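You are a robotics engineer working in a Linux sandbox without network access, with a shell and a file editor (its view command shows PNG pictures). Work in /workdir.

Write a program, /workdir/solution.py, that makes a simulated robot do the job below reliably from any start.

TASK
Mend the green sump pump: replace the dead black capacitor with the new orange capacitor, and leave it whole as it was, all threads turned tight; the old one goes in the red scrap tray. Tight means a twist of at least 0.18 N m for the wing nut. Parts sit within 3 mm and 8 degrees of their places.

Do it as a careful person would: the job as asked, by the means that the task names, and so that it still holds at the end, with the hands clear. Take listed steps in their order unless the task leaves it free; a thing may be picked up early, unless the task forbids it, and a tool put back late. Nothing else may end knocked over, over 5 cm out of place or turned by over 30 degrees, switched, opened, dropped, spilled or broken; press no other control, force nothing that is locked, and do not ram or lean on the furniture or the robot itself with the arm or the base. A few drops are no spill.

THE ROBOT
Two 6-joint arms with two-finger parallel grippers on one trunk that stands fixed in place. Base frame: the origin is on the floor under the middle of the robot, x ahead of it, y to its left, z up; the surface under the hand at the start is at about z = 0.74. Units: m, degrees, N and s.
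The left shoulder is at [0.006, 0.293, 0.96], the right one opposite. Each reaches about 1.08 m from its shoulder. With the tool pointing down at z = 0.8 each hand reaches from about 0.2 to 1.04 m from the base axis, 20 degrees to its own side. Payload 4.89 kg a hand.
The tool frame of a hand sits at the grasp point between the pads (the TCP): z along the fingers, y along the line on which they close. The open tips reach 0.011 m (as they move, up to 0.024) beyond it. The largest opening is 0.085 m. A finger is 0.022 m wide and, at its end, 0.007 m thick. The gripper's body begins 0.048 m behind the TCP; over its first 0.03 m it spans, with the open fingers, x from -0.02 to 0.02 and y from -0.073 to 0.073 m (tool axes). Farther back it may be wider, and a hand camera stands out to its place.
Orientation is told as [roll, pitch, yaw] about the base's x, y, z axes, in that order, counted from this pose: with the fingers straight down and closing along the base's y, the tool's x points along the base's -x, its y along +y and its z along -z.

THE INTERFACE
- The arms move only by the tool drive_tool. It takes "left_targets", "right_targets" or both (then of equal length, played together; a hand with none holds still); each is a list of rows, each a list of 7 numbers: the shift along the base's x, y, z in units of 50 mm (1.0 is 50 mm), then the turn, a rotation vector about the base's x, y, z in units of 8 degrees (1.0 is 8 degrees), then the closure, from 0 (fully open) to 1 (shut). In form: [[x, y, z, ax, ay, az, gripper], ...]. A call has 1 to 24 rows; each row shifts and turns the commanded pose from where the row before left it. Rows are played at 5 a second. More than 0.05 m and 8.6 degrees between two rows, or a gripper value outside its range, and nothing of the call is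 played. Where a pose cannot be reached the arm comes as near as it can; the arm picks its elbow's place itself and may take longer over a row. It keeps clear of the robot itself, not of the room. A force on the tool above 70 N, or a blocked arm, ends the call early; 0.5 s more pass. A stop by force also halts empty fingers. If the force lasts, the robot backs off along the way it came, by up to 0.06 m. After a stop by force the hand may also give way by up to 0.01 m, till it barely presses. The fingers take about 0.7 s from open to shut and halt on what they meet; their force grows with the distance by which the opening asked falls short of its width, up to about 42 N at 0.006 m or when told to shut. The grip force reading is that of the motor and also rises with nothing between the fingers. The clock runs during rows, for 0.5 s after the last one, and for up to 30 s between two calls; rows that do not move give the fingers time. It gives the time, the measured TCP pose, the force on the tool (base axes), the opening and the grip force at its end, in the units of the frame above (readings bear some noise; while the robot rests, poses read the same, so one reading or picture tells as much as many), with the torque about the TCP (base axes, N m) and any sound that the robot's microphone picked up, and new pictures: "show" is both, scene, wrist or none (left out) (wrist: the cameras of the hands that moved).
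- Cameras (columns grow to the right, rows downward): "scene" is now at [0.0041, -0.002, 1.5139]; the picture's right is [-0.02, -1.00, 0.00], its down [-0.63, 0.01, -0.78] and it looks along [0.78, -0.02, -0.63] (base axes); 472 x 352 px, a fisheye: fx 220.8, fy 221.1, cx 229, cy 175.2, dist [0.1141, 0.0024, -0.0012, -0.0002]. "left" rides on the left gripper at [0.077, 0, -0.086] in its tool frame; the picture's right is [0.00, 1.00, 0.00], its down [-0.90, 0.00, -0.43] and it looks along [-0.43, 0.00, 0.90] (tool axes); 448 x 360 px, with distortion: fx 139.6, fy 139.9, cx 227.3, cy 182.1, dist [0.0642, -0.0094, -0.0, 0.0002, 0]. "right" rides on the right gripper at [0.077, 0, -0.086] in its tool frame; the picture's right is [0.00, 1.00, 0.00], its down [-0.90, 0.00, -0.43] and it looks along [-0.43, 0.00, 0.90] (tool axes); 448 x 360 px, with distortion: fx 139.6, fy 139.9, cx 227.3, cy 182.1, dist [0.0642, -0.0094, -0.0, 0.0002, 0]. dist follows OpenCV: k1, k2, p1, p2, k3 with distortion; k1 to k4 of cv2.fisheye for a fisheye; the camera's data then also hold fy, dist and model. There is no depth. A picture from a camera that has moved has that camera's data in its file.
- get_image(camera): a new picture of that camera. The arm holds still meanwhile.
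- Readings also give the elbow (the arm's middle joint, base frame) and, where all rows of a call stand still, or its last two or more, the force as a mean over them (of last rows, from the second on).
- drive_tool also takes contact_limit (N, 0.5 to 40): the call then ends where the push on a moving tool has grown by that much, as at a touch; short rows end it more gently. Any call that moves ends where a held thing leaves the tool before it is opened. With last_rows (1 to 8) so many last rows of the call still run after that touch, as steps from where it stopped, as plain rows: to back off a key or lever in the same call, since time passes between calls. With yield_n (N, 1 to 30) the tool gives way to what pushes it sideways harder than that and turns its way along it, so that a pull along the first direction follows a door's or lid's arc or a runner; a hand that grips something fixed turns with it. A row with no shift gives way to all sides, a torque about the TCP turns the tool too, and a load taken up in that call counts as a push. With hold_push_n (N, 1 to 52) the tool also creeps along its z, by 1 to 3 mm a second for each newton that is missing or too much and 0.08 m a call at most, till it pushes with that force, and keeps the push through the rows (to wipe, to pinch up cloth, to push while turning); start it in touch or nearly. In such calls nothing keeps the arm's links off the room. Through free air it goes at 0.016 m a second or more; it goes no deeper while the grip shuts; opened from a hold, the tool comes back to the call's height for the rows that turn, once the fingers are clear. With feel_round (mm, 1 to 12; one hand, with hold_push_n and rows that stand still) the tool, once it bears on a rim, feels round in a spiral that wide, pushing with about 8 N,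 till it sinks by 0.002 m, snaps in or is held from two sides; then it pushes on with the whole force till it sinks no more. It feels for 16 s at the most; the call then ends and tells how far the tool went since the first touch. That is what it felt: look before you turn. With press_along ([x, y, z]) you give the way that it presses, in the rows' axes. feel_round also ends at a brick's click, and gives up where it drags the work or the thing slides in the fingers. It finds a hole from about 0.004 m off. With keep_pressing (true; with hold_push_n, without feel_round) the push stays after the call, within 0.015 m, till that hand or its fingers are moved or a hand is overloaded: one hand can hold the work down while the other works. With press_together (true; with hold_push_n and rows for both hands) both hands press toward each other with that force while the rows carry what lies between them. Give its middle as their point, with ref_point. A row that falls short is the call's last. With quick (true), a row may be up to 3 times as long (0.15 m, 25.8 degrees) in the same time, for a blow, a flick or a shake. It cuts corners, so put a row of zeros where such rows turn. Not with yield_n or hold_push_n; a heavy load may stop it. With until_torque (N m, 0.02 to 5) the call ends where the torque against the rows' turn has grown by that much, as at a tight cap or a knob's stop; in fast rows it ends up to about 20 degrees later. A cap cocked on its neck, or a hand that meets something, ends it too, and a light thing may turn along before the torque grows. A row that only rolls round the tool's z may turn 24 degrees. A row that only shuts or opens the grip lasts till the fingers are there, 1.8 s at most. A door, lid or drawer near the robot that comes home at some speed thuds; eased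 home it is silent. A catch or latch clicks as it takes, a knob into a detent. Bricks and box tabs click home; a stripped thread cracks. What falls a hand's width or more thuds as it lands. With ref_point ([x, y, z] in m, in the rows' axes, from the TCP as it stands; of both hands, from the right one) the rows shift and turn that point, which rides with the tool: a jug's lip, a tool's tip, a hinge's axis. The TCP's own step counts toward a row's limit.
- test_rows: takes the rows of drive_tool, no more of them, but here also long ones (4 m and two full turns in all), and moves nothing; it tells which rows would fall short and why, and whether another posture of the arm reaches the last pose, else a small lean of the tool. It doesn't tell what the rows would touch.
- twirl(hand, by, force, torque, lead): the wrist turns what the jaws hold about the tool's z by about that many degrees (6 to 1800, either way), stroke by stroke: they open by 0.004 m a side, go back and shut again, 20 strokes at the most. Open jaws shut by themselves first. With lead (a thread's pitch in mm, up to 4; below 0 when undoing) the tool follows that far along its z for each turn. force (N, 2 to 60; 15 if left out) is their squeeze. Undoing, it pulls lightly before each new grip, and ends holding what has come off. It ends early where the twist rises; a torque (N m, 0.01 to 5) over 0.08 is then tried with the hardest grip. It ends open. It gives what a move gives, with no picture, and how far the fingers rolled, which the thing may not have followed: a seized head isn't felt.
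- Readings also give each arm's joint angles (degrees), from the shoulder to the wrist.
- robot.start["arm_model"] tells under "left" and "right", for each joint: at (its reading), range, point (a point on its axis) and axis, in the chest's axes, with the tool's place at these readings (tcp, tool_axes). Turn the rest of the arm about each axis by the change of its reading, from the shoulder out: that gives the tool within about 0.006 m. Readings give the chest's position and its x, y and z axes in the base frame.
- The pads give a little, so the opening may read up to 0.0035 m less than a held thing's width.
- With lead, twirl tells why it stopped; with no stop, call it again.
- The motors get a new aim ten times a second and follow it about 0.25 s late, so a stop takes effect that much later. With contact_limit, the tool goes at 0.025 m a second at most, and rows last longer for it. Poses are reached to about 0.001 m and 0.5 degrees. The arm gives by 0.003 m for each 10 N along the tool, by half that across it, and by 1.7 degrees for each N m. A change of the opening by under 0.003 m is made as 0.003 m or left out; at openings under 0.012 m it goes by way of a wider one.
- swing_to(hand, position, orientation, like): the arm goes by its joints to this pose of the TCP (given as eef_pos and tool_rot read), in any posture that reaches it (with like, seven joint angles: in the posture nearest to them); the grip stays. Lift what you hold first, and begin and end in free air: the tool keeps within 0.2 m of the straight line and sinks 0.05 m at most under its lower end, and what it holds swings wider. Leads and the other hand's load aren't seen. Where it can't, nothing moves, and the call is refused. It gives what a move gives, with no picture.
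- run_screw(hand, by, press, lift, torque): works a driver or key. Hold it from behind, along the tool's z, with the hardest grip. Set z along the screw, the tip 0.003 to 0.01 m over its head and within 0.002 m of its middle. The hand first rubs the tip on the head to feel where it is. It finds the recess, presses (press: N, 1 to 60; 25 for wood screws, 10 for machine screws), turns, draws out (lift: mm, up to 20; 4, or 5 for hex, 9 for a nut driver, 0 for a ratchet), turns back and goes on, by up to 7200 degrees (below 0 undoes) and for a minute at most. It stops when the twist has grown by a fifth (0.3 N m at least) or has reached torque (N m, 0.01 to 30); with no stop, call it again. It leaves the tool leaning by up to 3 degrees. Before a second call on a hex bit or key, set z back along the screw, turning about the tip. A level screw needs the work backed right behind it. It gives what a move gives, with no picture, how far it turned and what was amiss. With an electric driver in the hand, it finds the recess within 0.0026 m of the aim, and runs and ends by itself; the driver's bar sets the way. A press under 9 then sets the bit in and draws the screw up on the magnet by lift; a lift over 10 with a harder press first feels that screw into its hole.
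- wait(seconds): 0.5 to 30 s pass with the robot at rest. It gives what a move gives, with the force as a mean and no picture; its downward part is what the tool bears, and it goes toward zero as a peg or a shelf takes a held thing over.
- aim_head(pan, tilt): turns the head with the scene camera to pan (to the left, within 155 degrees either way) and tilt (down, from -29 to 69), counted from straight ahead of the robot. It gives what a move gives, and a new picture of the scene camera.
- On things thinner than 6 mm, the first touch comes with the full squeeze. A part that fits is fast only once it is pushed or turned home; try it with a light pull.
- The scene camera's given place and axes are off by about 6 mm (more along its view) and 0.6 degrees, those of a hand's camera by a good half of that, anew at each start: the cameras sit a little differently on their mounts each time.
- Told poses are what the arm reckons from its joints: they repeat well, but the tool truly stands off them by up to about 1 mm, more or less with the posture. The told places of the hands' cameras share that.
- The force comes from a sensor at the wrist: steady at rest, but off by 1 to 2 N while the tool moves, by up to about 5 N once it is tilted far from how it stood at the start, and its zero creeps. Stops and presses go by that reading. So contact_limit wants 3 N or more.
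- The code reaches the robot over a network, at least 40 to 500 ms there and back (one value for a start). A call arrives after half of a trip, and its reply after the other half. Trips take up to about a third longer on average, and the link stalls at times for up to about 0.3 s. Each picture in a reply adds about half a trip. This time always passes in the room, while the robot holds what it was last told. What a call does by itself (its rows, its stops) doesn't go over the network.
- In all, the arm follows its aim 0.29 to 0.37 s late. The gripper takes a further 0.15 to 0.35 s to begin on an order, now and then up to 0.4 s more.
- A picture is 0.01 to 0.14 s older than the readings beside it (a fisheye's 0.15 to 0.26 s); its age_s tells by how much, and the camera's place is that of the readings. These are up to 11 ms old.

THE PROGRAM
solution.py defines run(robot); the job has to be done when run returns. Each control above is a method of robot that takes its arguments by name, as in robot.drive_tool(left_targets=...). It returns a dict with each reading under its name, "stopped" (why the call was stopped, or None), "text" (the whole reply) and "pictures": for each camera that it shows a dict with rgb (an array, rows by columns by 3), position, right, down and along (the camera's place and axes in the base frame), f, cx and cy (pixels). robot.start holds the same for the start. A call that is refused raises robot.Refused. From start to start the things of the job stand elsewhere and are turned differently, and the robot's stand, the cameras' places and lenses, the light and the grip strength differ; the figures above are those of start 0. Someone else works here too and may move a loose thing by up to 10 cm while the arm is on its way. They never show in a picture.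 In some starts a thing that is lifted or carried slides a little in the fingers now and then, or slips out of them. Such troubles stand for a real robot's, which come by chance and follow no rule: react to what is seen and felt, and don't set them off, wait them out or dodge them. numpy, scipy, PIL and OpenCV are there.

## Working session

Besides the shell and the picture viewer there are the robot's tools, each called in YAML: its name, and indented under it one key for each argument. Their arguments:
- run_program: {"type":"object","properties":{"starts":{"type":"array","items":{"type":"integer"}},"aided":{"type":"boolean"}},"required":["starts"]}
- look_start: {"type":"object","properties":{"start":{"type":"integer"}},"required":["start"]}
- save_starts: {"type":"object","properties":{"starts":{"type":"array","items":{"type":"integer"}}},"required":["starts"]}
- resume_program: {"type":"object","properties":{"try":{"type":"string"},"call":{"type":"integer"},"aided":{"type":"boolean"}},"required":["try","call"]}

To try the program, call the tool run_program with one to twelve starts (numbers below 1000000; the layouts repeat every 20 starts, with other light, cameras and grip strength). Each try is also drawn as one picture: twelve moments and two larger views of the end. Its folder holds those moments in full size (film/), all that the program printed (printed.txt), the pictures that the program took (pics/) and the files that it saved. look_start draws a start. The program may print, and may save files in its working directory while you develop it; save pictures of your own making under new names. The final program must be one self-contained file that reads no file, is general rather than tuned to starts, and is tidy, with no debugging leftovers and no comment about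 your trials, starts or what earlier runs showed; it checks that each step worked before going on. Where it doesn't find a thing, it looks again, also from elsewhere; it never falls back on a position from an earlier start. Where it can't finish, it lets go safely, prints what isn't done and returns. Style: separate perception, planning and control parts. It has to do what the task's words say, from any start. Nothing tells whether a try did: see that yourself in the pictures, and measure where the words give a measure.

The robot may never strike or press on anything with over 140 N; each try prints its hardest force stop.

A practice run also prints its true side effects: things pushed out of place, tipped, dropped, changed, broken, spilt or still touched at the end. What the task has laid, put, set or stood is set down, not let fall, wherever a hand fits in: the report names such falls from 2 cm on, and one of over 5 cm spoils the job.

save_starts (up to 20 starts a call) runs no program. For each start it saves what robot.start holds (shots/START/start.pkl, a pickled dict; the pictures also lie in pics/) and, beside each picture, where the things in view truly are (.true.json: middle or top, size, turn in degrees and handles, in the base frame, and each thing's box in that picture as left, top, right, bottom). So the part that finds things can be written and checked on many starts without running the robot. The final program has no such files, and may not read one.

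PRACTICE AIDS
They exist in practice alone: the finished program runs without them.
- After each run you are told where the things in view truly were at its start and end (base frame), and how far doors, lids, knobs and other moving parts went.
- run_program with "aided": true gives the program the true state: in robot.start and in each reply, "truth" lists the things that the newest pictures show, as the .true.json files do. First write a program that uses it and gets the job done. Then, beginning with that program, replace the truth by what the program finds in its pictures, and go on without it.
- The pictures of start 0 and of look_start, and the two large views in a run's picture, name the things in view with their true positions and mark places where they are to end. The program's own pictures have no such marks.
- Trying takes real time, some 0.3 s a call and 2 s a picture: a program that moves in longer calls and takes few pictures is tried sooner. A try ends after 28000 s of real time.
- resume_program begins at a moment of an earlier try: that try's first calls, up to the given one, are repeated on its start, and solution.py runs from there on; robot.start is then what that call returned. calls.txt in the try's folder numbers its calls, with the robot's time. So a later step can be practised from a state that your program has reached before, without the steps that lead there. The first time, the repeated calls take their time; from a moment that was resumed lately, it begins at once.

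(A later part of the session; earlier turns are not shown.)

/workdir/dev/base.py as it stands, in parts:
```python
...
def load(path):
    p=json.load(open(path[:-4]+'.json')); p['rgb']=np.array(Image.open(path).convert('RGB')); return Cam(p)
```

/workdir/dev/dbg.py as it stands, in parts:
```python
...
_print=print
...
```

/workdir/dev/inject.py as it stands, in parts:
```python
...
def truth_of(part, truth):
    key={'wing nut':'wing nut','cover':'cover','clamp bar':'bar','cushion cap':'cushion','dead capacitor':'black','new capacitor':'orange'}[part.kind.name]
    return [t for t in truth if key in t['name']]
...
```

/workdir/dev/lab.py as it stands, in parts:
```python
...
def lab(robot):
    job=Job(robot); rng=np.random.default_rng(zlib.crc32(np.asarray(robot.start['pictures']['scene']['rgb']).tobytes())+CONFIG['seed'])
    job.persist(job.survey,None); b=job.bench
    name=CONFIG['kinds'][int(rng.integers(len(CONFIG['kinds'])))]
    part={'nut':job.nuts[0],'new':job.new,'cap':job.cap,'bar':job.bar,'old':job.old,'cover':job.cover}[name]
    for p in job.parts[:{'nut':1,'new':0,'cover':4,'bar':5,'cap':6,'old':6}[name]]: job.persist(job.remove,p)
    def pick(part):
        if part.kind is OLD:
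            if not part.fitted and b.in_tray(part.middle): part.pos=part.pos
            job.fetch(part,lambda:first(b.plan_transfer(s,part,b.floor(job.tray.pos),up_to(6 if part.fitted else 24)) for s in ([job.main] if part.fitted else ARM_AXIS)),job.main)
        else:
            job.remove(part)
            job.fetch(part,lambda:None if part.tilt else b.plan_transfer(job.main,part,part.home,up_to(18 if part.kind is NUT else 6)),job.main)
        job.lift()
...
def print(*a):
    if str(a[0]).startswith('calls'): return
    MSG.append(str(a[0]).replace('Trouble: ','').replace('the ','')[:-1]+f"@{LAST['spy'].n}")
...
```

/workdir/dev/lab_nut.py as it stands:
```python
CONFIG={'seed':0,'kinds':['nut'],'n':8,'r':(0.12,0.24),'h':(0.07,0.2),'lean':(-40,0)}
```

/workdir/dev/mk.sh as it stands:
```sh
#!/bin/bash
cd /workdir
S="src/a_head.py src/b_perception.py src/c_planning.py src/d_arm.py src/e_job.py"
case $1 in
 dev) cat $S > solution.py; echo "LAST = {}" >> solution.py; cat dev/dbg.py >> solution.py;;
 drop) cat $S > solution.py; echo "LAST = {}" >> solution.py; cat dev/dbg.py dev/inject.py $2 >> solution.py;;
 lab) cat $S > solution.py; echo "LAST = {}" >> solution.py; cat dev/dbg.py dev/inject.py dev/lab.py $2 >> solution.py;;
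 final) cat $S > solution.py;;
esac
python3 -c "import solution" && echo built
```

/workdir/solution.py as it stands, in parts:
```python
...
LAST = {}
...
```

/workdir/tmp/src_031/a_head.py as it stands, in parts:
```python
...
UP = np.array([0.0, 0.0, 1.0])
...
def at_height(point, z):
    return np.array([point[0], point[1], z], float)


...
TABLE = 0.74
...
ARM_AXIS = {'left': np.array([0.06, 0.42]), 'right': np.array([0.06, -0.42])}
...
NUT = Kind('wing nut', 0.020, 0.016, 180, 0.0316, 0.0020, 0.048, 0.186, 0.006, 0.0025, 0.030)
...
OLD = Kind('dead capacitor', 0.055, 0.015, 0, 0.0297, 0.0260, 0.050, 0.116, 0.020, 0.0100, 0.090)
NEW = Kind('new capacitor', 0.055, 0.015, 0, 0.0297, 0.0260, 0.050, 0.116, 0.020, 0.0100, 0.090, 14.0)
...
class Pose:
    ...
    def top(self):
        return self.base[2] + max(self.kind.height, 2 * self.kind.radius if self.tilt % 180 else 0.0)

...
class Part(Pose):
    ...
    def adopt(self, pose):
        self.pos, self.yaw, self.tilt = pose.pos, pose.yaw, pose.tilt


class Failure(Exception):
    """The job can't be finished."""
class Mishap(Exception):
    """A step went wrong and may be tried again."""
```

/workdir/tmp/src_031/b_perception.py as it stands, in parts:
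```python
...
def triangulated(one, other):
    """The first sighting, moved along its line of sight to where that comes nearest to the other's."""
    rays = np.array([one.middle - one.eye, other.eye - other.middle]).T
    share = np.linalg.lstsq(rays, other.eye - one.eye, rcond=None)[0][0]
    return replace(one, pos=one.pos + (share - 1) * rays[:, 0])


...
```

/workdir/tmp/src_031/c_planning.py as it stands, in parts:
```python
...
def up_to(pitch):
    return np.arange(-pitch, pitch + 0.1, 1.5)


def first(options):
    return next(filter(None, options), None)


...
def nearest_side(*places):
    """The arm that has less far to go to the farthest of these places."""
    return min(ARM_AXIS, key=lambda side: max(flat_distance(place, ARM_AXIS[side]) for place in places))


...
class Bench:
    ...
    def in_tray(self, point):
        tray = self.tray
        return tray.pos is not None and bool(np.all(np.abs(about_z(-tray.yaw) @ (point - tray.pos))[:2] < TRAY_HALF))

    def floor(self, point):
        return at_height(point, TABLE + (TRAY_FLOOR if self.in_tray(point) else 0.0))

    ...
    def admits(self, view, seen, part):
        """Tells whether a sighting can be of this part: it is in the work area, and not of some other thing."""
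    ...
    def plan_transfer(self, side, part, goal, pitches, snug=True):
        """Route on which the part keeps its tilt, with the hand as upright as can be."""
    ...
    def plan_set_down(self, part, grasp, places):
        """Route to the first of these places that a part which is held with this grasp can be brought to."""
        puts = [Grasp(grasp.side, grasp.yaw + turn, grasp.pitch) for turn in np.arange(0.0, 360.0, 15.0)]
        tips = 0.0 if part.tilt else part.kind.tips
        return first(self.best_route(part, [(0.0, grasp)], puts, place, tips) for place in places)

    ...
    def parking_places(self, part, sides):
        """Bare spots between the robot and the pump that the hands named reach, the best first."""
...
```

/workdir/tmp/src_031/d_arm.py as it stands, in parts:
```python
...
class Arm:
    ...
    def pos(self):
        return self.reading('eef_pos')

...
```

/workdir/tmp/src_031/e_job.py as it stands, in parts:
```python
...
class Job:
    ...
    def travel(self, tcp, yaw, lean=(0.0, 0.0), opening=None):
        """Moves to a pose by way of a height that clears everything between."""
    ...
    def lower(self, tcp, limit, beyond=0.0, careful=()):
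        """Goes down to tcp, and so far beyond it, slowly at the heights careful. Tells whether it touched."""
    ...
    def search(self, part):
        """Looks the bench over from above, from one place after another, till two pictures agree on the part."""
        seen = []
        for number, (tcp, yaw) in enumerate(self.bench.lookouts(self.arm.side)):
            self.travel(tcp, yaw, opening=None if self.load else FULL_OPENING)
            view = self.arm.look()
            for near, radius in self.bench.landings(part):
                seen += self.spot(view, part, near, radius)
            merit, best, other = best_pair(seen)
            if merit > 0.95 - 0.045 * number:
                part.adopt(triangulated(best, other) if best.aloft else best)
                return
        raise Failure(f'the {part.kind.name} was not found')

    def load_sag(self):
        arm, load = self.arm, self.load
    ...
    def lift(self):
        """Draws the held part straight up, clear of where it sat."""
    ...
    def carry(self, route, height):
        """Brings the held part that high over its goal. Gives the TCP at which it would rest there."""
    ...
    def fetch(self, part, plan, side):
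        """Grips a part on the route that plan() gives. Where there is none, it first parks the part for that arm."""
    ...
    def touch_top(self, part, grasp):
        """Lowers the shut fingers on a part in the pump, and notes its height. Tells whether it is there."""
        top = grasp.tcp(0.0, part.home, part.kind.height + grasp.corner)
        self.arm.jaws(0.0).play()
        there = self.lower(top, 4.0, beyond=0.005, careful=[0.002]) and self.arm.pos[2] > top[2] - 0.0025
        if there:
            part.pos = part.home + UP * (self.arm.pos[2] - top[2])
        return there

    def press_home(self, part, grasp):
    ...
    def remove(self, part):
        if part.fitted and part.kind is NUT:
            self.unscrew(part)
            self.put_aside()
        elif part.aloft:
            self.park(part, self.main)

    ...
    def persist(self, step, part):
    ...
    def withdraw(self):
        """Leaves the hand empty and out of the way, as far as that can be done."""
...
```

```bash
cd /workdir && python3 dev/fin.py '031*'; python3 dev/story.py 031_start142 160 200; python3 dev/story.py 031_start130 110 150
```

```text
031_start130 orange(-11,1,-35;0) cushion(-11,2,-10;0) bar(-12,0,1;0) cover(0,1,0;0) nuts [0.93, 0.93, 0.93] twist [0.38, 0.39, 0.34] snap 1 crack 0 thud 0
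031_start131 orange(-12,0,-35;0) cushion(-12,0,-10;0) bar(-12,0,1;0) cover(0,-1,0;0) nuts [0.93, 0.93, 0.93] twist [0.34, 0.51, 0.29] snap 1 crack 0 thud 0
031_start138 orange(-11,-1,-35;0) cushion(-11,0,-10;0) bar(-12,0,1;0) cover(0,0,0;0) nuts [0.93, 0.93, 0.93] twist [0.39, 0.42, 0.39] snap 1 crack 0 thud 0
031_start139 orange(-12,1,-35;0) cushion(-12,0,-10;0) bar(-12,0,1;0) cover(-1,0,0;0) nuts [0.93, 0.93, 0.93] twist [0.34, 0.36, 0.4] snap 1 crack 0 thud 0
031_start141 orange(-11,1,-35;0) cushion(-11,1,-10;0) bar(-12,0,1;0) cover(1,0,0;0) nuts [0.93, 0.93, 0.93] twist [0.32, 0.41, 0.47] snap 1 crack 0 thud 0
031_start142 orange(-12,0,-35;0) cushion(-12,1,-10;0) bar(-12,0,1;0) cover(1,-1,0;0) nuts [0.93, 0.93, 0.93] twist [0.34, 0.34, 0.42] snap 1 crack 0 thud 0
160 scrap/set_down/lower l[638 236 794] r[0 0 -90] w30.0 F[-1 0 2] touch B(695 20 856 y90 t0) T(638 236 771 y-90 t0)
161 scrap/set_down/release l[638 236 794] r[0 0 -90] w50.5 B(638 235 744 y90 t0) T(638 236 771 y-90 t0)
162 scrap/set_down/release/rise l[639 236 843] r[0 0 -90] w50.5 B(638 235 744 y90 t0) T(638 236 771 y-90 t0)
163 scrap/set_down/sight B(638 235 744 y90 t0) T(638 236 771 y-90 t0)
165 take/look_closely l[814 32 838] r[0 3 60] w50.5 B(813 31 740 y0 t0)
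167 take/grip l[815 33 838] r[-0 2 60] w50.5 B(814 32 740 y0 t0) T(813 31 767 y0 t0)
168 take/grip/lower l[814 33 789] r[-0 2 60] w50.5 B(814 32 740 y0 t0) T(813 31 767 y0 t0)
169 take/grip l[814 33 789] r[-0 2 60] w29.5 B(814 32 740 y0 t0) T(813 31 767 y0 t0)
170 load_sag B(814 32 740 y0 t0) T(813 31 767 y0 t0)
171 lift l[814 33 820] r[-0 2 60] w29.5 B(814 32 740 y0 t0) T(814 31 798 y0 t0)
172 carry l[814 32 908] r[-0 2 60] w0.0 F[-1 0 -0] stopped in row 6 (left hand): the held thing left the tool; the comman B(814 32 740 y0 t0) T(814 31 767 y2 t0)
173 recover/free_hand l[814 33 909] r[-0 2 60] w40.0 B(814 32 740 y0 t0) T(814 31 767 y2 t0)
174 recover/free_hand/rise l[814 32 948] r[-0 2 60] w40.0 B(814 32 740 y0 t0) T(814 31 767 y2 t0)
175 recover/sits_in_pump l[695 20 975] r[-0 0 -90] w50.0 B(695 20 876 y90 t0) T(814 31 767 y2 t0)
176 recover/sits_in_pump/touch_top l[695 20 975] r[-0 0 -90] w0.0 B(695 20 876 y90 t0) T(814 31 767 y2 t0)
177 r/sits_in_pump/touch_top/lower l[696 20 930] r[-0 0 -90] w0.0 B(695 20 876 y90 t0) T(814 31 767 y2 t0)
178 recover/sits_in_pump/rise l[695 20 950] r[-0 0 -90] w0.0 B(695 20 876 y90 t0) T(814 31 767 y2 t0)
181 recover/search l[716 -30 1050] r[0 -0 -0] w85.3 B(695 20 876 y90 t0) T(814 31 767 y2 t0)
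184 take/look_closely l[818 32 839] r[0 1 60] w50.0 B(817 31 740 y0 t0) T(814 31 767 y2 t0)
186 take/grip l[816 32 839] r[0 1 60] w50.0 B(815 32 740 y0 t0) T(814 31 767 y2 t0)
187 take/grip/lower l[816 33 789] r[0 1 60] w50.0 B(815 32 740 y0 t0) T(814 31 767 y2 t0)
188 take/grip l[816 33 790] r[0 1 60] w29.5 B(815 32 740 y0 t0) T(814 30 767 y2 t0)
189 load_sag B(815 32 740 y0 t0) T(814 30 767 y2 t0)
190 lift l[816 33 820] r[0 1 60] w29.5 B(815 32 740 y0 t0) T(814 31 797 y2 t0)
191 carry l[696 21 941] r[0 1 90] w29.5 B(815 32 740 y0 t0) T(695 19 919 y33 t0)
192 load_sag B(815 32 740 y0 t0) T(695 19 919 y33 t0)
193 feel_in/lower l[696 21 918] r[0 1 90] w29.5 F[-1 1 0] touch B(815 32 740 y0 t0) T(695 19 896 y33 t0)
194 feel_in l[696 21 928] r[0 1 90] w29.5 B(815 32 740 y0 t0) T(695 19 906 y33 t0)
195 feel_in/lower l[696 22 919] r[0 1 90] w29.5 F[-2 0 1] touch B(815 32 740 y0 t0) T(696 19 897 y33 t0)
196 feel_in/lower l[695 21 906] r[0 1 90] w29.5 F[-1 0 1] touch B(815 32 740 y0 t0) T(695 19 884 y33 t0)
197 release l[695 21 906] r[0 1 90] w50.5 B(695 20 856 y90 t0) T(695 19 883 y33 t0)
198 release/rise l[695 21 954] r[0 1 90] w50.5 B(695 20 856 y90 t0) T(695 19 883 y33 t0)
199 press_home/touch_top l[695 21 954] r[0 1 90] w0.0 B(695 20 856 y90 t0) T(695 19 883 y33 t0)
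200 press_home/touch_top/lower l[695 20 935] r[0 1 90] w0.0 F[-1 0 1] touch B(695 20 856 y90 t0) T(695 19 883 y33 t0)
110 put_aside/set_down/carry r[465 11 797] r[-0 0 40] w31.9 B(611 -88 926 y40 t0) T(485 -159 750 y52 t0)
111 put_aside/set_down/lower r[465 11 766] r[-0 0 40] w31.9 F[-0 1 0] touch B(611 -88 926 y40 t0) T(485 -159 750 y52 t0)
112 put_aside/set_down/release r[465 11 766] r[-0 0 40] w48.4 B(465 11 740 y40 t0) T(465 11 750 y-47 t0)
113 ut_aside/set_down/release/rise r[465 11 804] r[-0 0 40] w48.4 B(465 11 740 y40 t0) T(465 11 750 y-47 t0)
114 put_aside/set_down/sight B(465 11 740 y40 t0) T(465 11 750 y-47 t0)
116 park/take/grip r[645 -29 1005] r[-0 -0 -90] w66.3 B(645 -29 872 y90 t0) T(657 -30 918 y-90 t0)
117 park/take/grip/lower r[645 -29 957] r[-0 -0 -90] w66.3 B(645 -29 872 y90 t0) T(657 -30 918 y-90 t0)
118 park/take/grip r[645 -29 957] r[-0 -0 -90] w11.5 B(645 -29 872 y90 t0) T(657 -30 918 y-90 t0)
119 park/lift r[645 -29 1009] r[0 -0 -90] w0.0 F[1 0 -0] stopped in row 9 (right hand): the held thing left the tool; the comma B(645 -29 872 y90 t0) T(657 -30 918 y-90 t0)
120 recover/free_hand r[645 -29 1009] r[0 -0 -90] w40.0 B(645 -29 872 y90 t0) T(657 -30 918 y-90 t0)
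121 recover/free_hand/rise r[645 -29 1048] r[0 -0 -90] w40.0 B(645 -29 872 y90 t0) T(657 -30 918 y-90 t0)
122 recover/sits_in_pump r[645 -29 1066] r[0 0 90] w66.0 B(645 -29 932 y90 t0) T(657 -30 918 y-90 t0)
123 recover/sits_in_pump/touch_top r[645 -29 1066] r[0 0 90] w0.0 B(645 -29 932 y90 t0) T(657 -30 918 y-90 t0)
125 r/sits_in_pump/touch_top/lower r[645 -29 985] r[0 0 90] w0.0 F[0 0 0] touch B(645 -29 932 y90 t0) T(657 -30 918 y-90 t0)
126 recover/sits_in_pump/rise r[645 -29 1005] r[0 0 90] w0.0 B(645 -29 872 y90 t0) T(657 -30 918 y-90 t0)
128 park/take/grip r[645 -29 1005] r[0 -0 -90] w66.0 B(645 -29 872 y90 t0) T(657 -30 918 y-90 t0)
129 park/take/grip/lower r[645 -29 956] r[0 -0 -90] w66.0 B(645 -29 872 y90 t0) T(657 -30 918 y-90 t0)
130 park/take/grip r[645 -29 956] r[0 -0 -90] w11.5 B(645 -29 872 y90 t0) T(657 -30 918 y-90 t0)
131 park/lift r[645 -30 1031] r[0 -0 -90] w11.5 B(645 -29 872 y90 t0) T(657 -31 993 y-90 t0)
133 park/set_down/carry r[606 -230 854] r[-0 0 0] w11.5 B(645 -29 872 y90 t0) T(606 -219 816 y0 t0)
134 park/set_down/lower r[605 -229 824] r[0 -0 0] w11.5 F[0 0 -3] touch B(645 -29 872 y90 t0) T(606 -218 786 y0 t0)
135 park/set_down/release r[605 -229 824] r[0 0 0] w66.3 B(605 -229 740 y-180 t0) T(606 -218 786 y0 t0)
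136 park/set_down/release/rise r[604 -229 873] r[0 0 0] w66.3 B(605 -229 740 y-180 t0) T(606 -218 786 y0 t0)
137 park/set_down/sight B(605 -229 740 y-180 t0) T(606 -218 786 y0 t0)
139 park/take/grip r[645 -29 968] r[0 0 -90] w34.4 B(645 -29 915 y90 t0)
140 park/take/grip/lower r[645 -29 941] r[0 0 -90] w34.4 B(645 -29 915 y90 t0)
141 park/take/grip r[644 -29 940] r[0 0 -90] w13.9 B(645 -29 915 y90 t0)
142 park/lift r[645 -29 970] r[0 0 -90] w13.9 B(645 -29 915 y90 t0)
143 park/set_down/carry r[394 -130 795] r[0 0 -90] w13.9 B(645 -29 915 y90 t0)
144 park/set_down/lower r[395 -129 765] r[0 0 -90] w13.9 F[0 0 1] touch B(645 -29 915 y90 t0)
145 park/set_down/release r[395 -129 765] r[0 0 -90] w34.1 B(395 -129 740 y90 t0)
146 park/set_down/release/rise r[395 -129 791] r[0 0 -90] w34.1 B(395 -129 740 y90 t0)
147 park/set_down/sight B(395 -129 740 y90 t0) T(396 -129 744 y-90 t0)
149 park/take/grip r[644 -30 957] r[-0 0 -90] w60.1 B(645 -29 902 y90 t0)
150 park/take/grip/lower r[644 -30 926] r[-0 0 -90] w60.1 B(645 -29 902 y90 t0)
```

```bash
cd /workdir && dev/mk.sh lab dev/lab_nut.py
```

```text
built
```

run_program:
  starts: [124,125,126,128]
  aided: true

```text
start 124: the program ran to its end; ended at 797 s after 308 calls; force stops 0; side effects: sump nut1 on the floor; picture: runs/032_start124/film.png
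truly, at the start (base frame, m): new orange capacitor middle [0.647, -0.112, 0.767], turned -179.0 degrees; sump pump cover middle [0.757, -0.03, 0.918], turned -90.0 degrees; wing nut middle [0.813, -0.03, 0.93], turned -90.0 degrees; wing nut middle [0.711, 0.029, 0.93], turned -90.0 degrees; wing nut middle [0.711, -0.089, 0.93], turned -90.0 degrees; red scrap tray top [0.664, 0.167, 0.744], turned -106.0 degrees; green sump pump middle [0.753, -0.042, 0.836], turned -90.0 degrees
truly, at the end (base frame, m): new orange capacitor middle [0.647, -0.112, 0.767], turned -179.0 degrees; sump pump cover middle [0.757, -0.03, 0.918], turned -90.0 degrees; wing nut middle [0.231, -0.119, 0.006], turned 173.0 degrees; wing nut middle [0.711, 0.029, 0.93], turned -90.0 degrees; red scrap tray top [0.664, 0.167, 0.744], turned -106.0 degrees
nut n58 at[-19, 2, 1] t0 err3 b0 ok +17 t1 
nut n78 at[-19, 18, 1] t47 err2 b0 ok +52 t1 
nut n133 at[-19, -3, 1] t98 err3 b98 ok +30 t1 
nut n166 at[-4, -8, 1] t98 err7 b0 FAIL the trouble keeps coming back +135 t0 no way was found to move wing nut@180 | no way was found to move wing nut@196 | wing nut is not where it was@219 | no way was found to move wing nut@241 | fingers did not close on wing nut@278 | wing nut left fingers@301

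start 125: the program ran to its end; ended at 840 s after 355 calls; force stops 0; side effects: none; picture: runs/032_start125/film.png
truly, at the start (base frame, m): new orange capacitor middle [0.728, -0.149, 0.767], turned 16.0 degrees; sump pump cover middle [0.607, 0.02, 0.918], turned -90.0 degrees; wing nut middle [0.663, 0.02, 0.93], turned -90.0 degrees; wing nut middle [0.561, 0.079, 0.93], turned -90.0 degrees; wing nut middle [0.561, -0.039, 0.93], turned -90.0 degrees; red scrap tray top [0.689, 0.204, 0.744], turned -125.0 degrees; casing tube middle [0.605, 0.43, 0.809], turned -90.0 degrees
truly, at the end (base frame, m): new orange capacitor middle [0.728, -0.149, 0.767], turned 16.0 degrees; sump pump cover middle [0.607, 0.02, 0.918], turned -90.0 degrees; wing nut middle [0.414, 0.06, 0.75], turned -178.0 degrees; wing nut middle [0.561, 0.079, 0.93], turned -90.0 degrees; wing nut middle [0.561, -0.039, 0.93], turned -90.0 degrees; red scrap tray top [0.689, 0.204, 0.744], turned -125.0 degrees
nut n66 at[-13, -1, 1] t0 err6 b0 ok +14 t1 
nut n83 at[-14, -1, 1] t113 err4 b98 ok +43 t0 
nut n129 at[-18, 5, 1] t98 err4 b98 ok +30 t0 
nut n162 at[-10, 0, 1] t98 err4 b98 ok +44 t1 
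nut n209 at[-18, 17, 1] t98 err4 b0 ok +35 t0 
nut n247 at[-14, -2, 1] t0 err6 b0 ok +18 t0 
nut n268 at[-10, 6, 1] t98 err4 b98 ok +43 t1 
nut n314 at[-16, 12, 1] t98 err6 b98 ok +30 t1

start 126: the program ran to its end; ended at 413 s after 164 calls; force stops 0; side effects: none; picture: runs/032_start126/film.png
truly, at the start (base frame, m): new orange capacitor middle [0.809, 0.051, 0.767], turned -111.0 degrees; sump pump cover middle [0.657, 0.02, 0.918], turned -90.0 degrees; wing nut middle [0.611, 0.079, 0.93], turned -90.0 degrees; wing nut middle [0.611, -0.039, 0.93], turned -90.0 degrees; red scrap tray top [0.598, 0.235, 0.744], turned -77.0 degrees
truly, at the end (base frame, m): new orange capacitor middle [0.809, 0.051, 0.767], turned -111.0 degrees; sump pump cover middle [0.657, 0.02, 0.918], turned -90.0 degrees; wing nut middle [0.62, 0.135, 0.75], turned 48.0 degrees; wing nut middle [0.611, -0.039, 0.93], turned -90.0 degrees; red scrap tray top [0.598, 0.235, 0.744], turned -77.0 degrees; green sump pump middle [0.653, 0.008, 0.836], turned -90.0 degrees; red scrap tray middle [0.598, 0.235, 0.755], turned -77.0 degrees
nut n67 at[-11, 5, 1] t98 err2 b98 ok +30 t0 
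nut n100 at[-20, 5, 1] t98 err3 b98 ok +30 t1 
nut n133 at[-19, 8, 1] t98 err3 b98 ok +30 t0 
Traceback (most recent call last):
  File "solution.py", line 1820, in lab
    job.travel(at_height(spot,TABLE+max(h,0.26)),arm.yaw)
    ~~~~~~~~~~^^^^^^^^^^^^^^^^^^^^^^^^^^^^^^^^^^^^^^^^^^^
  File "solution.py", line 1184, in travel
    self.expect_free(arm.pause().play(**options))
    ~~~~~~~~~~~~~~~~^^^^^^^^^^^^^^^^^^^^^^^^^^^^^
  File "solution.py", line 1199, in expect_free
    raise Mishap(f'the {self.load.part.kind.name} left the fingers')
<run_path>.Mishap: the wing nut left the fingers

start 128: the program ran to its end; ended at 778 s after 327 calls; force stops 0; side effects: none; picture: runs/032_start128/film.png
truly, at the start (base frame, m): new orange capacitor middle [0.618, -0.145, 0.767], turned 6.0 degrees; sump pump cover middle [0.757, -0.03, 0.918], turned -90.0 degrees; wing nut middle [0.813, -0.03, 0.93], turned -90.0 degrees; wing nut middle [0.711, 0.029, 0.93], turned -90.0 degrees; wing nut middle [0.711, -0.089, 0.93], turned -90.0 degrees; red scrap tray top [0.627, 0.201, 0.744], turned -95.0 degrees
truly, at the end (base frame, m): new orange capacitor middle [0.626, -0.154, 0.767], turned -23.0 degrees; sump pump cover middle [0.757, -0.03, 0.918], turned -90.0 degrees; wing nut middle [0.565, -0.06, 0.75], turned 143.0 degrees; red scrap tray top [0.627, 0.201, 0.744], turned -95.0 degrees
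nut n58 at[-19, -4, 1] t98 err5 b98 ok +31 t1 
nut n92 at[-24, 2, 1] t180 err3 b180 ok +48 t1 
nut n143 at[-13, -22, 1] t0 err4 b0 ok +16 t1 
nut n162 at[-27, 2, 1] t98 err4 b98 ok +34 t1 
nut n199 at[-23, -1, 1] t98 err4 b98 ok +35 t1 
nut n237 at[-27, -2, 1] t0 err4 b0 ok +20 t1 
nut n260 at[-27, -7, 1] t0 err4 b0 ok +20 t1 
nut n283 at[-16, 11, 1] t98 err6 b98 ok +33 t1
```

```bash
cd /workdir && python3 dev/story.py 032_start124 166 308 | grep -v search | cut -c1-150
```

```text
166 lab r[690 -155 1021] r[0 0 -77] w69.9 B(562 -52 740 y103 t0) T(704 -113 746 y-150 t98)
167 lab/recover/free_hand r[690 -155 1020] r[-0 -0 -77] w78.1 B(562 -52 740 y103 t0) T(704 -113 746 y-150 t98)
168 lab/recover/free_hand/rise r[691 -155 1061] r[0 -0 -77] w78.1 B(562 -52 740 y103 t0) T(704 -113 746 y-150 t98)
169 lab/recover/sits_in_pump r[813 -29 996] r[0 -0 20] w48.1 B(813 -30 932 y90 t0) T(704 -113 746 y-150 t98)
181 lab/recover/free_hand r[733 99 1050] r[0 -0 0] w85.1 B(697 -113 740 y-23 t0) T(704 -113 746 y-150 t98)
182 lab/recover/free_hand/rise r[720 89 1090] r[0 -0 0] w85.1 B(697 -113 740 y-23 t0) T(704 -113 746 y-150 t98)
197 lab/recover/free_hand r[526 -30 1050] r[0 -0 0] w85.1 B(697 -113 740 y-22 t0) T(704 -113 746 y-150 t98)
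198 lab/recover/free_hand/rise r[526 -30 1090] r[0 -0 0] w85.1 B(697 -113 740 y-22 t0) T(704 -113 746 y-150 t98)
217 b/step/pick/park/take/use/rest r[360 -309 1170] r[0 -0 0] w85.1 B(712 29 931 y-30 t180) T(711 29 930 y-90 t0)
218 ep/pick/park/take/look_closely l[713 26 976] r[0 10 -60] w48.1 B(712 29 931 y-30 t180) T(711 29 930 y-90 t0)
220 lab/recover/free_hand l[713 26 976] r[0 10 -60] w55.9 B(712 29 931 y-30 t180) T(711 29 930 y-90 t0)
221 lab/recover/free_hand/rise l[713 26 1015] r[0 10 -60] w55.9 B(712 29 931 y-30 t180) T(711 29 930 y-90 t0)
242 lab/recover/free_hand l[825 170 1049] r[-0 0 150] w85.1 B(704 -110 760 y146 t180) T(704 -113 746 y-150 t98)
243 lab/recover/free_hand/rise l[825 170 1090] r[-0 0 150] w85.1 B(704 -110 760 y146 t180) T(704 -113 746 y-150 t98)
269 b/step/pick/park/take/use/rest l[360 309 1170] r[0 0 -0] w85.1 B(695 -106 747 y-52 t98) T(704 -113 746 y-150 t98)
271 ep/pick/park/take/look_closely r[704 -128 816] r[0 50 -81] w49.2 B(695 -106 747 y-52 t98) T(704 -113 746 y-150 t98)
276 lab/step/pick/park/take/grip r[704 -121 815] r[-0 58 -88] w49.2 B(699 -105 747 y-58 t98) T(704 -113 746 y-150 t98)
277 step/pick/park/take/grip/lower r[704 -121 763] r[0 58 -88] w49.2 B(699 -105 747 y-58 t98) T(704 -113 746 y-150 t98)
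278 lab/step/pick/park/take/grip r[704 -122 763] r[0 58 -88] w0.0 F[-0 -1 4] stopped in row 3 (right hand): the held thing left the tool; the comma B(
279 lab/recover/free_hand r[704 -122 763] r[0 58 -88] w40.0 B(699 -105 747 y-58 t98) T(712 -135 746 y-101 t98)
280 lab/recover/free_hand/rise r[704 -122 803] r[0 58 -88] w40.0 B(699 -105 747 y-58 t98) T(712 -135 746 y-101 t98)
295 ep/pick/park/take/look_closely r[713 -142 818] r[-0 -20 95] w48.1 B(702 -133 747 y-10 t98) T(712 -135 746 y-101 t98)
297 lab/step/pick/park/take/grip r[712 -138 818] r[-0 -20 94] w48.1 B(702 -132 747 y-11 t98) T(712 -135 746 y-101 t98)
298 step/pick/park/take/grip/lower r[712 -138 767] r[-0 -20 94] w48.1 B(702 -132 747 y-11 t98) T(712 -135 746 y-101 t98)
299 lab/step/pick/park/take/grip r[712 -138 767] r[-0 -20 94] w20.0 B(702 -132 747 y-11 t98) T(713 -133 746 y-82 t96)
300 lab/step/pick/park/lift r[712 -137 796] r[-0 -20 94] w20.0 B(702 -132 747 y-11 t98) T(713 -133 776 y-82 t95)
301 /step/pick/park/set_down/carry r[563 -62 1006] r[0 -20 49] w0.0 F[0 0 1] stopped in row 24 (right hand): the held thing left the tool; the comm B(
302 lab/withdraw/free_hand r[563 -62 1006] r[0 -20 49] w40.0 B(702 -132 747 y-11 t98) T(711 29 930 y-90 t0)
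303 lab/withdraw/free_hand/rise r[562 -62 1046] r[0 -20 49] w40.0 B(702 -132 747 y-11 t98) T(711 29 930 y-90 t0)
304 lab/withdraw/free_hand r[563 -62 1046] r[0 -20 49] w48.1 B(702 -132 747 y-11 t98) T(711 29 930 y-90 t0)
305 lab/withdraw/free_hand/rise r[563 -63 1086] r[0 -20 49] w48.1 B(702 -132 747 y-11 t98) T(711 29 930 y-90 t0)
306 lab/withdraw/free_hand r[563 -63 1086] r[0 -20 49] w55.9 B(702 -132 747 y-11 t98) T(711 29 930 y-90 t0)
307 lab/withdraw/free_hand/rise r[563 -62 1126] r[0 -20 49] w55.9 B(702 -132 747 y-11 t98) T(711 29 930 y-90 t0)
308 lab/withdraw/rest r[360 -310 1170] r[0 0 0] w55.9 B(702 -132 747 y-11 t98) T(711 29 930 y-90 t0)
```

```bash
cd /workdir && cat > tmp/slips.py <<'E'
import glob,os,pickle,numpy as np
for d in sorted(glob.glob('runs/0*')):
    if not os.path.exists(d+'/log.pkl'): continue
    pr=open(d+'/printed.txt').read() if os.path.exists(d+'/printed.txt') else ''
    if 'left the fingers' not in pr and 'left fingers' not in pr: continue
    try: L=pickle.load(open(d+'/log.pkl','rb'))
    except Exception as ex: continue
    for e in L:
        s=e.get('stopped')
        if s and 'left the tool' in s and 'hand)' in s and e.get('part') and ('lift' in e['tags'] or 'carry' in e['tags'] or 'lower' in e['tags']):
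            h='left' if 'left_targets' in e['kw'] else 'right'
            print(os.path.basename(d),e['n'],e['part'][0],'/'.join(e['tags'][-3:]),np.round(e[h+'_eef_pos'],2),s[11:17])
E
python3 tmp/slips.py | cut -c1-130
for k in new cap; do echo "CONFIG={'seed':0,'kinds':['$k'],'n':6,'r':(0.12,0.24),'h':(0.09,0.22),'lean':(-30,0)}" > dev/lab_$k.py; done
python3 - <<'E'
import re
s=open('/workdir/dev/lab.py').read()
s=s.replace("""        job.travel(at_height(spot,TABLE+max(h,0.26)),arm.yaw)
        if not b.cramped""","""        try: job.travel(at_height(spot,TABLE+max(h,0.26)),arm.yaw)
        except Mishap: pass
        if not b.cramped""")
open('/workdir/dev/lab.py','w').write(s)
E
dev/mk.sh lab dev/lab_new.py
```

```text
018_start0 81 wing nut carry/travel/play [ 0.64 -0.13  0.98] row 13
018_start5 178 cushion cap carry/travel/play [ 0.41 -0.01  0.79] row 21
022_start40 43 wing nut carry/travel/play [ 0.65 -0.21  0.8 ] row 1 
022_start52 232 cushion cap feel_in/lower/play [ 0.7  -0.08  0.93] row 14
022_start59 43 wing nut carry/travel/play [ 0.42 -0.18  0.81] row 1 
023_start48 41 wing nut carry/travel/play [ 0.54 -0.08  0.96] row 17
023_start48 152 dead capacitor carry/travel/play [0.64 0.19 1.  ] row 13
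023_start60 141 cushion cap carry/travel/play [ 0.57 -0.17  0.9 ] row 19
023_start79 324 wing nut refit/lift/play [ 0.38 -0.11  0.8 ] row 7 
027_start123 306 wing nut carry/travel/play [ 0.43 -0.17  1.07] row 17
031_start130 119 cover park/lift/play [ 0.65 -0.03  1.01] row 9 
031_start142 172 new capacitor carry/travel/play [0.81 0.03 0.91] row 6 
032_start124 301 wing nut carry/travel/play [ 0.56 -0.06  1.01] row 24
built
```

run_program:
  starts: [129,132,133,134]
  aided: true

```text
start 129: the program ran to its end; ended at 175 s after 81 calls; force stops 0; side effects: none; picture: runs/033_start129/film.png
truly, at the start (base frame, m): new orange capacitor middle [0.595, -0.087, 0.767], turned 150.0 degrees; sump pump cover middle [0.757, 0.02, 0.918], turned -90.0 degrees; wing nut middle [0.813, 0.02, 0.93], turned -90.0 degrees; wing nut middle [0.711, 0.079, 0.93], turned -90.0 degrees; wing nut middle [0.711, -0.039, 0.93], turned -90.0 degrees; red scrap tray top [0.808, 0.201, 0.744], turned -85.0 degrees; casing tube middle [0.755, 0.43, 0.809], turned -90.0 degrees
truly, at the end (base frame, m): new orange capacitor middle [0.669, 0.193, 0.755], turned -169.0 degrees; sump pump cover middle [0.757, 0.02, 0.918], turned -90.0 degrees; wing nut middle [0.711, 0.079, 0.93], turned -90.0 degrees; red scrap tray top [0.808, 0.201, 0.744], turned -85.0 degrees
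new n30 at[-8, 17, 2] t90 err189 b0 FAIL the trouble keeps coming back +48 t90 fingers met something above new capacitor@38 | fingers met something above new capacitor@46 | fingers met something above new capacitor@54 | fingers met something above new capacitor@62 | fingers met something above new capacitor@70 | fingers met something above new capacitor@78

start 132: the program ran to its end; ended at 196 s after 84 calls; force stops 0; side effects: none; picture: runs/033_start132/film.png
truly, at the start (base frame, m): new orange capacitor middle [0.864, -0.07, 0.767], turned 19.0 degrees; sump pump cover middle [0.707, -0.08, 0.918], turned -90.0 degrees; wing nut middle [0.661, -0.021, 0.93], turned -90.0 degrees; wing nut middle [0.661, -0.139, 0.93], turned -90.0 degrees; red scrap tray top [0.61, 0.089, 0.744], turned -89.0 degrees; red scrap tray middle [0.61, 0.089, 0.755], turned -89.0 degrees; green sump pump middle [0.703, -0.092, 0.836], turned -90.0 degrees; casing tube middle [0.705, 0.33, 0.809], turned -90.0 degrees
truly, at the end (base frame, m): new orange capacitor middle [0.455, -0.178, 0.755], turned 52.0 degrees; sump pump cover middle [0.707, -0.08, 0.918], turned -90.0 degrees; wing nut middle [0.661, -0.021, 0.93], turned -90.0 degrees; wing nut middle [0.661, -0.138, 0.93], turned -90.0 degrees; red scrap tray top [0.61, 0.089, 0.744], turned -89.0 degrees
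new n27 at[-24, -10, 2] t90 err260 b0 FAIL the trouble keeps coming back +54 t90 fingers met something above new capacitor@36 | fingers met something above new capacitor@45 | fingers met something above new capacitor@54 | fingers met something above new capacitor@63 | fingers met something above new capacitor@72 | fingers met something above new capacitor@81

start 133: the program ran to its end; ended at 215 s after 84 calls; force stops 0; side effects: none; picture: runs/033_start133/film.png
truly, at the start (base frame, m): new orange capacitor middle [0.828, -0.053, 0.767], turned 32.0 degrees; sump pump cover middle [0.707, -0.13, 0.918], turned -90.0 degrees; wing nut middle [0.661, -0.071, 0.93], turned -90.0 degrees; wing nut middle [0.661, -0.189, 0.93], turned -90.0 degrees; red scrap tray top [0.593, 0.101, 0.744], turned -110.0 degrees
truly, at the end (base frame, m): new orange capacitor middle [0.747, 0.065, 0.755], turned 131.0 degrees; sump pump cover middle [0.707, -0.13, 0.918], turned -90.0 degrees; wing nut middle [0.661, -0.189, 0.93], turned -90.0 degrees; red scrap tray top [0.593, 0.101, 0.744], turned -110.0 degrees
new n27 at[5, 19, 2] t90 err202 b0 FAIL the trouble keeps coming back +54 t90 fingers met something above new capacitor@36 | fingers met something above new capacitor@45 | fingers met something above new capacitor@54 | fingers met something above new capacitor@63 | fingers met something above new capacitor@72 | fingers met something above new capacitor@81

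start 134: the program ran to its end; ended at 196 s after 86 calls; force stops 0; side effects: none; picture: runs/033_start134/film.png
truly, at the start (base frame, m): new orange capacitor middle [0.651, -0.226, 0.767], turned 28.0 degrees; sump pump cover middle [0.757, -0.03, 0.918], turned -90.0 degrees; wing nut middle [0.813, -0.03, 0.93], turned -90.0 degrees; wing nut middle [0.711, -0.089, 0.93], turned -90.0 degrees; red scrap tray top [0.618, 0.179, 0.744], turned -80.0 degrees; red scrap tray middle [0.618, 0.179, 0.755], turned -80.0 degrees; casing tube middle [0.755, 0.38, 0.809], turned -90.0 degrees
truly, at the end (base frame, m): new orange capacitor middle [0.475, 0.067, 0.755], turned 171.0 degrees; sump pump cover middle [0.757, -0.03, 0.918], turned -90.0 degrees; wing nut middle [0.711, -0.089, 0.93], turned -90.0 degrees; red scrap tray top [0.618, 0.179, 0.744], turned -80.0 degrees
new n29 at[-27, 10, 2] t90 err286 b0 FAIL the trouble keeps coming back +54 t90 fingers met something above new capacitor@38 | fingers met something above new capacitor@47 | fingers met something above new capacitor@56 | fingers met something above new capacitor@65 | fingers met something above new capacitor@74 | fingers met something above new capacitor@83
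```

```bash
cd /workdir && python3 - <<'E'
s=open('dev/lab.py').read()
s=s.replace("'new':0,","'new':6,")
s=s.replace("    def pick(part):","    if name=='new': job.persist(job.scrap,job.old)\n    def pick(part):")
open('dev/lab.py','w').write(s)
s=open('src/e_job.py').read()
s=s.replace("""        there = self.lower(top, 4.0, beyond=0.005, careful=[0.002]) and self.arm.pos[2] > top[2] - 0.0025
        if there:
            part.pos = part.home + UP * (self.arm.pos[2] - top[2])
        return there
""","""        touched = self.lower(top, 4.0, beyond=0.005, careful=[0.002])
        height = self.arm.pos[2] - top[2]
        there = touched and -0.0025 < height < part.kind.entry + 0.006
        if there:
            part.pos = part.home + UP * height
        return there
""")
s=s.replace("""            if merit > 0.95 - 0.045 * number:
                part.adopt(triangulated(best, other) if best.aloft else best)
                return
""","""            if merit > 0.95 - 0.045 * number:
                found = triangulated(best, other) if best.aloft else best
                if not found.aloft or self.bench.admits(view, found, part):
                    return part.adopt(found)
                seen.remove(best)
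""")
open('src/e_job.py','w').write(s)
E
dev/mk.sh lab dev/lab_new.py
```

```text
built
```

run_program:
  starts: [129,132,133,134]
  aided: true

```text
start 129: the program ran to its end; ended at 1449 s after 578 calls; force stops 0; side effects: none; picture: runs/034_start129/film.png
truly, at the start (base frame, m): new orange capacitor middle [0.595, -0.087, 0.767], turned 150.0 degrees; sump pump cover middle [0.757, 0.02, 0.918], turned -90.0 degrees; wing nut middle [0.813, 0.02, 0.93], turned -90.0 degrees; wing nut middle [0.711, 0.079, 0.93], turned -90.0 degrees; wing nut middle [0.711, -0.039, 0.93], turned -90.0 degrees; red scrap tray top [0.808, 0.201, 0.744], turned -85.0 degrees; casing tube middle [0.755, 0.43, 0.809], turned -90.0 degrees
truly, at the end (base frame, m): new orange capacitor middle [0.575, -0.1, 0.767], turned 99.0 degrees; red cushion cap middle [0.565, 0.22, 0.746], turned -75.0 degrees; sump pump cover middle [0.458, 0.11, 0.786], turned -90.0 degrees; clamp bar middle [0.515, -0.03, 0.744], turned -90.0 degrees; wing nut middle [0.565, 0.05, 0.75], turned 70.0 degrees; wing nut middle [0.586, 0.14, 0.75], turned 53.0 degrees; wing nut middle [0.644, 0.2, 0.75], turned -54.0 degrees; dead black capacitor middle [0.807, 0.201, 0.771], turned -60.0 degrees; red scrap tray top [0.808, 0.201, 0.744], turned -85.0 degrees
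new n176 at[-6, 18, 2] t90 err5 b0 ok +56 t0 
new n235 at[-18, -20, 2] t90 err4 b90 ok +38 t1 
new n276 at[-13, -23, 2] t90 err4 b90 ok +38 t0 
new n317 at[-20, -22, 2] t90 err6 b90 ok +40 t0 
new n360 at[-13, 4, 2] t90 err5 b90 ok +138 t0 new capacitor did not keep still@403 | new capacitor is not where it was@422 | new capacitor did not keep still@453
new n501 at[-8, 5, 2] t90 err4 b90 ok +66 t0

start 132: the program ran to its end; ended at 797 s after 320 calls; force stops 0; side effects: none; picture: runs/034_start132/film.png
truly, at the start (base frame, m): new orange capacitor middle [0.864, -0.07, 0.767], turned 19.0 degrees; sump pump cover middle [0.707, -0.08, 0.918], turned -90.0 degrees; wing nut middle [0.661, -0.021, 0.93], turned -90.0 degrees; wing nut middle [0.661, -0.139, 0.93], turned -90.0 degrees; red scrap tray top [0.61, 0.089, 0.744], turned -89.0 degrees; red scrap tray middle [0.61, 0.089, 0.755], turned -89.0 degrees; green sump pump middle [0.703, -0.092, 0.836], turned -90.0 degrees; casing tube middle [0.705, 0.33, 0.809], turned -90.0 degrees
truly, at the end (base frame, m): new orange capacitor middle [0.579, 0.109, 0.759], turned 9.0 degrees; red cushion cap middle [0.515, -0.27, 0.746], turned -44.0 degrees; sump pump cover middle [0.648, -0.28, 0.786], turned -90.0 degrees; clamp bar middle [0.436, -0.16, 0.744], turned -90.0 degrees; wing nut middle [0.516, -0.111, 0.75], turned -57.0 degrees; wing nut middle [0.525, -0.19, 0.75], turned 56.0 degrees; wing nut middle [0.515, -0.031, 0.75], turned -38.0 degrees; dead black capacitor middle [0.613, 0.09, 0.771], turned -90.0 degrees; red scrap tray top [0.61, 0.089, 0.744], turned -89.0 degrees
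new n163 at[-25, -28, 2] t90 err3 b90 ok +45 t0 
new n211 at[-12, 19, 2] t90 err10 b90 FAIL the new capacitor was not found +105 t90 no way was found to move new capacitor@231 | no way was found to move new capacitor@253 | new capacitor is not where it was@292

start 133: the program ran to its end; ended at 1281 s after 455 calls; force stops 0; side effects: none; picture: runs/034_start133/film.png
truly, at the start (base frame, m): new orange capacitor middle [0.828, -0.053, 0.767], turned 32.0 degrees; sump pump cover middle [0.707, -0.13, 0.918], turned -90.0 degrees; wing nut middle [0.661, -0.071, 0.93], turned -90.0 degrees; wing nut middle [0.661, -0.189, 0.93], turned -90.0 degrees; red scrap tray top [0.593, 0.101, 0.744], turned -110.0 degrees
truly, at the end (base frame, m): new orange capacitor middle [0.524, 0.0, 0.767], turned 56.0 degrees; red cushion cap middle [0.515, -0.32, 0.746], turned -150.0 degrees; sump pump cover middle [0.646, -0.33, 0.786], turned -90.0 degrees; clamp bar middle [0.435, -0.21, 0.744], turned -90.0 degrees; wing nut middle [0.515, -0.159, 0.75], turned -66.0 degrees; wing nut middle [0.525, -0.239, 0.75], turned 53.0 degrees; wing nut middle [0.515, -0.08, 0.75], turned -47.0 degrees; dead black capacitor middle [0.593, 0.102, 0.771], turned -90.0 degrees; red scrap tray top [0.593, 0.101, 0.744], turned -110.0 degrees
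new n185 at[-11, -1, 2] t90 err3 b90 ok +50 t0 
new n238 at[-12, 6, 2] t90 err2 b90 ok +56 t0 
new n297 at[-13, 8, 3] t0 err1 b0 ok +22 t0 
new n322 at[-9, -1, 2] t90 err9 b90 ok +38 t0 
new n363 at[-23, -2, 2] t90 err5 b90 ok +56 t0 
new n422 at[-24, -1, 3] t0 err4 b0 ok +22 t0

start 134: the program ran to its end; ended at 1093 s after 425 calls; force stops 0; side effects: none; picture: runs/034_start134/film.png
truly, at the start (base frame, m): new orange capacitor middle [0.651, -0.226, 0.767], turned 28.0 degrees; sump pump cover middle [0.757, -0.03, 0.918], turned -90.0 degrees; wing nut middle [0.813, -0.03, 0.93], turned -90.0 degrees; wing nut middle [0.711, -0.089, 0.93], turned -90.0 degrees; red scrap tray top [0.618, 0.179, 0.744], turned -80.0 degrees; red scrap tray middle [0.618, 0.179, 0.755], turned -80.0 degrees; casing tube middle [0.755, 0.38, 0.809], turned -90.0 degrees
truly, at the end (base frame, m): new orange capacitor middle [0.686, -0.078, 0.767], turned -162.0 degrees; red cushion cap middle [0.565, -0.22, 0.746], turned -135.0 degrees; sump pump cover middle [0.774, -0.259, 0.786], turned 0.0 degrees; clamp bar middle [0.484, -0.11, 0.744], turned -90.0 degrees; wing nut middle [0.565, -0.06, 0.75], turned -71.0 degrees; wing nut middle [0.574, -0.14, 0.75], turned 53.0 degrees; wing nut middle [0.565, 0.021, 0.75], turned -48.0 degrees; dead black capacitor middle [0.616, 0.18, 0.771], turned -90.0 degrees; red scrap tray top [0.618, 0.179, 0.744], turned -80.0 degrees
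new n169 at[-8, 5, 2] t90 err2 b90 ok +48 t0 
new n220 at[-11, -13, 2] t90 err3 b90 ok +34 t0 
new n257 at[-15, 3, 2] t90 err2 b90 ok +39 t0 
new n299 at[-6, -5, 3] t180 err8 b0 FAIL the new capacitor was not found +123 t180 no way was found to move new capacitor@320 | no way was found to move new capacitor@342 | no way was found to move new capacitor@370 | new capacitor is not where it was@395
```

```bash
cd /workdir && cat > dev/lab.py <<'E'
# recovery lab: drop one kind of part again and again on its real way, and fetch it back each time
def near_truth(part,point):
    c=[t for t in truth_of(part,LAST['truth']) if 'centre' in t and not (part.kind is NUT and t['centre'][2]>0.925 and t['tilt']<3 and part.pos[2]<0.9)]
    return min(c,key=lambda t:np.linalg.norm(np.array(t['centre'])-point)) if c else None
def lab(robot):
    job=Job(robot); rng=np.random.default_rng(zlib.crc32(np.asarray(robot.start['pictures']['scene']['rgb']).tobytes())+CONFIG['seed'])
    job.persist(job.survey,None); b=job.bench; dropper=LAST['dropper']
    name=CONFIG['kinds'][LAST['k']%len(CONFIG['kinds'])]
    part={'nut':job.nuts[int(rng.integers(3))],'new':job.new,'cap':job.cap,'bar':job.bar,'old':job.old,'cover':job.cover}[name]
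    for p in [part] if name=='nut' else job.parts[:{'new':6,'cover':4,'bar':5,'cap':6,'old':6}[name]]: job.persist(job.remove,p)
    if name in ('new',): job.persist(job.scrap,job.old)
    R={}
    def pick(part):
        if part.kind is OLD:
            R['r']=job.fetch(part,lambda:first(b.plan_transfer(s,part,b.floor(job.tray.pos),up_to(6 if part.fitted else 24)) for s in ([job.main] if part.fitted else ARM_AXIS)),nearest_side(job.tray.pos))
        else:
            job.remove(part)
            R['r']=job.fetch(part,lambda:None if part.tilt else b.plan_transfer(job.main,part,part.home,up_to(18 if part.kind is NUT else 6)),job.main)
        job.lift()
    job.persist(pick,part)
    for trial in range(CONFIG['n']):
        route=R['r']; k=int(rng.integers(0,1000))
        try:
            if part.kind is OLD:
                job.travel(at_height(b.centre,TABLE+0.26),job.arm.yaw); dropper.armed=k; job.carry(route,0.09)
            elif part.kind is not NEW and rng.random()<0.5:
                job.carry(route,part.kind.entry+0.016); dropper.armed=k
                job.carry(b.plan_set_down(part,route.put,b.parking_places(part,{job.main})),0.03)
            else:
                dropper.armed=k; job.carry(route,part.kind.entry+0.016)
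        except Mishap: pass
        dropper.armed=None
        n0=LAST['spy'].n; state=[]
        def step(part):
            if not state: state.append(1); raise Mishap('lab')
            if len(state)==1:
                t=near_truth(part,part.middle)
                state.append(f"{name} n{n0} "+(f"{np.round((np.array(t['centre'])-b.centre)*100).astype(int).tolist()} t{t['tilt']:.0f} e{np.linalg.norm(t['centre']-part.middle)*1000:.0f}".replace(', ',',') if t else '?')+f" b{part.tilt}")
            if not (part.kind is OLD and b.in_tray(part.middle) and part.tilt): pick(part)
            else: raise Failure('in tray')
        del MSG[:]
        try: job.persist(step,part); res='ok'
        except Failure as f: res=f'FAIL {f}'
        t=near_truth(part,job.arm.pos)
        _print(state[1] if len(state)>1 else f'{name} n{n0}',res,f"+{LAST['spy'].n-n0}",f"t{t['tilt']:.0f}" if t and t['tilt']>4 else '','|'.join(MSG[1:]))
        if res!='ok': break
    job.withdraw()
MSG=[]
def print(*a):
    if str(a[0]).startswith(('calls','DROP')): return
    MSG.append(' '.join([w for w in str(a[0])[9:-1].split() if w not in 'the wing nut new dead capacitor cushion cap clamp bar cover was to a'.split()][:3])+f"@{LAST['spy'].n}")
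class Armed:
    def __init__(s, robot): s._r=robot; s.start=robot.start; s.Refused=robot.Refused; s.armed=None
    def __getattr__(s, name): return getattr(s._r,name)
    def drive_tool(s, **kw):
        if s.armed is None: return s._r.drive_tool(**kw)
        job=LAST['job']; key=[k for k in kw if k.endswith('_targets')][0]; rows=kw[key]
        moving=[i for i,r in enumerate(rows) if np.abs(r[:6]).max()>0.01] or [0]
        if len(rows)==24 and s.armed%5==0: s.armed=s.armed//5*5+1; return s._r.drive_tool(**kw)
        k=moving[s.armed//5%len(moving)]; s.armed=None
        g=1-min(0.085,job.load.part.kind.width+0.014)/0.085
        rows=[r if i<k else r[:6]+[g] for i,r in enumerate((rows+[[0]*6+[g]]*4)[:min(24,k+4)])]
        s._r.drive_tool(**{key:rows})
        res=s._r.drive_tool(**{key:[[0]*6+[kw[key][0][6]]]*2})
        res['stopped']='stopped in row 1: the held thing left the tool'
        return res
_run=lab
_outer=run
def run(robot):
    LAST['dropper']=Armed(robot); LAST['k']=zlib.crc32(np.asarray(robot.start['pictures']['left']['rgb']).tobytes())
    _outer(LAST['dropper'])
E
for k in nut new cap bar old cover; do echo "CONFIG={'seed':0,'kinds':['$k'],'n':8}" > dev/lab_$k.py; done; dev/mk.sh lab dev/lab_cap.py
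```

```text
built
```

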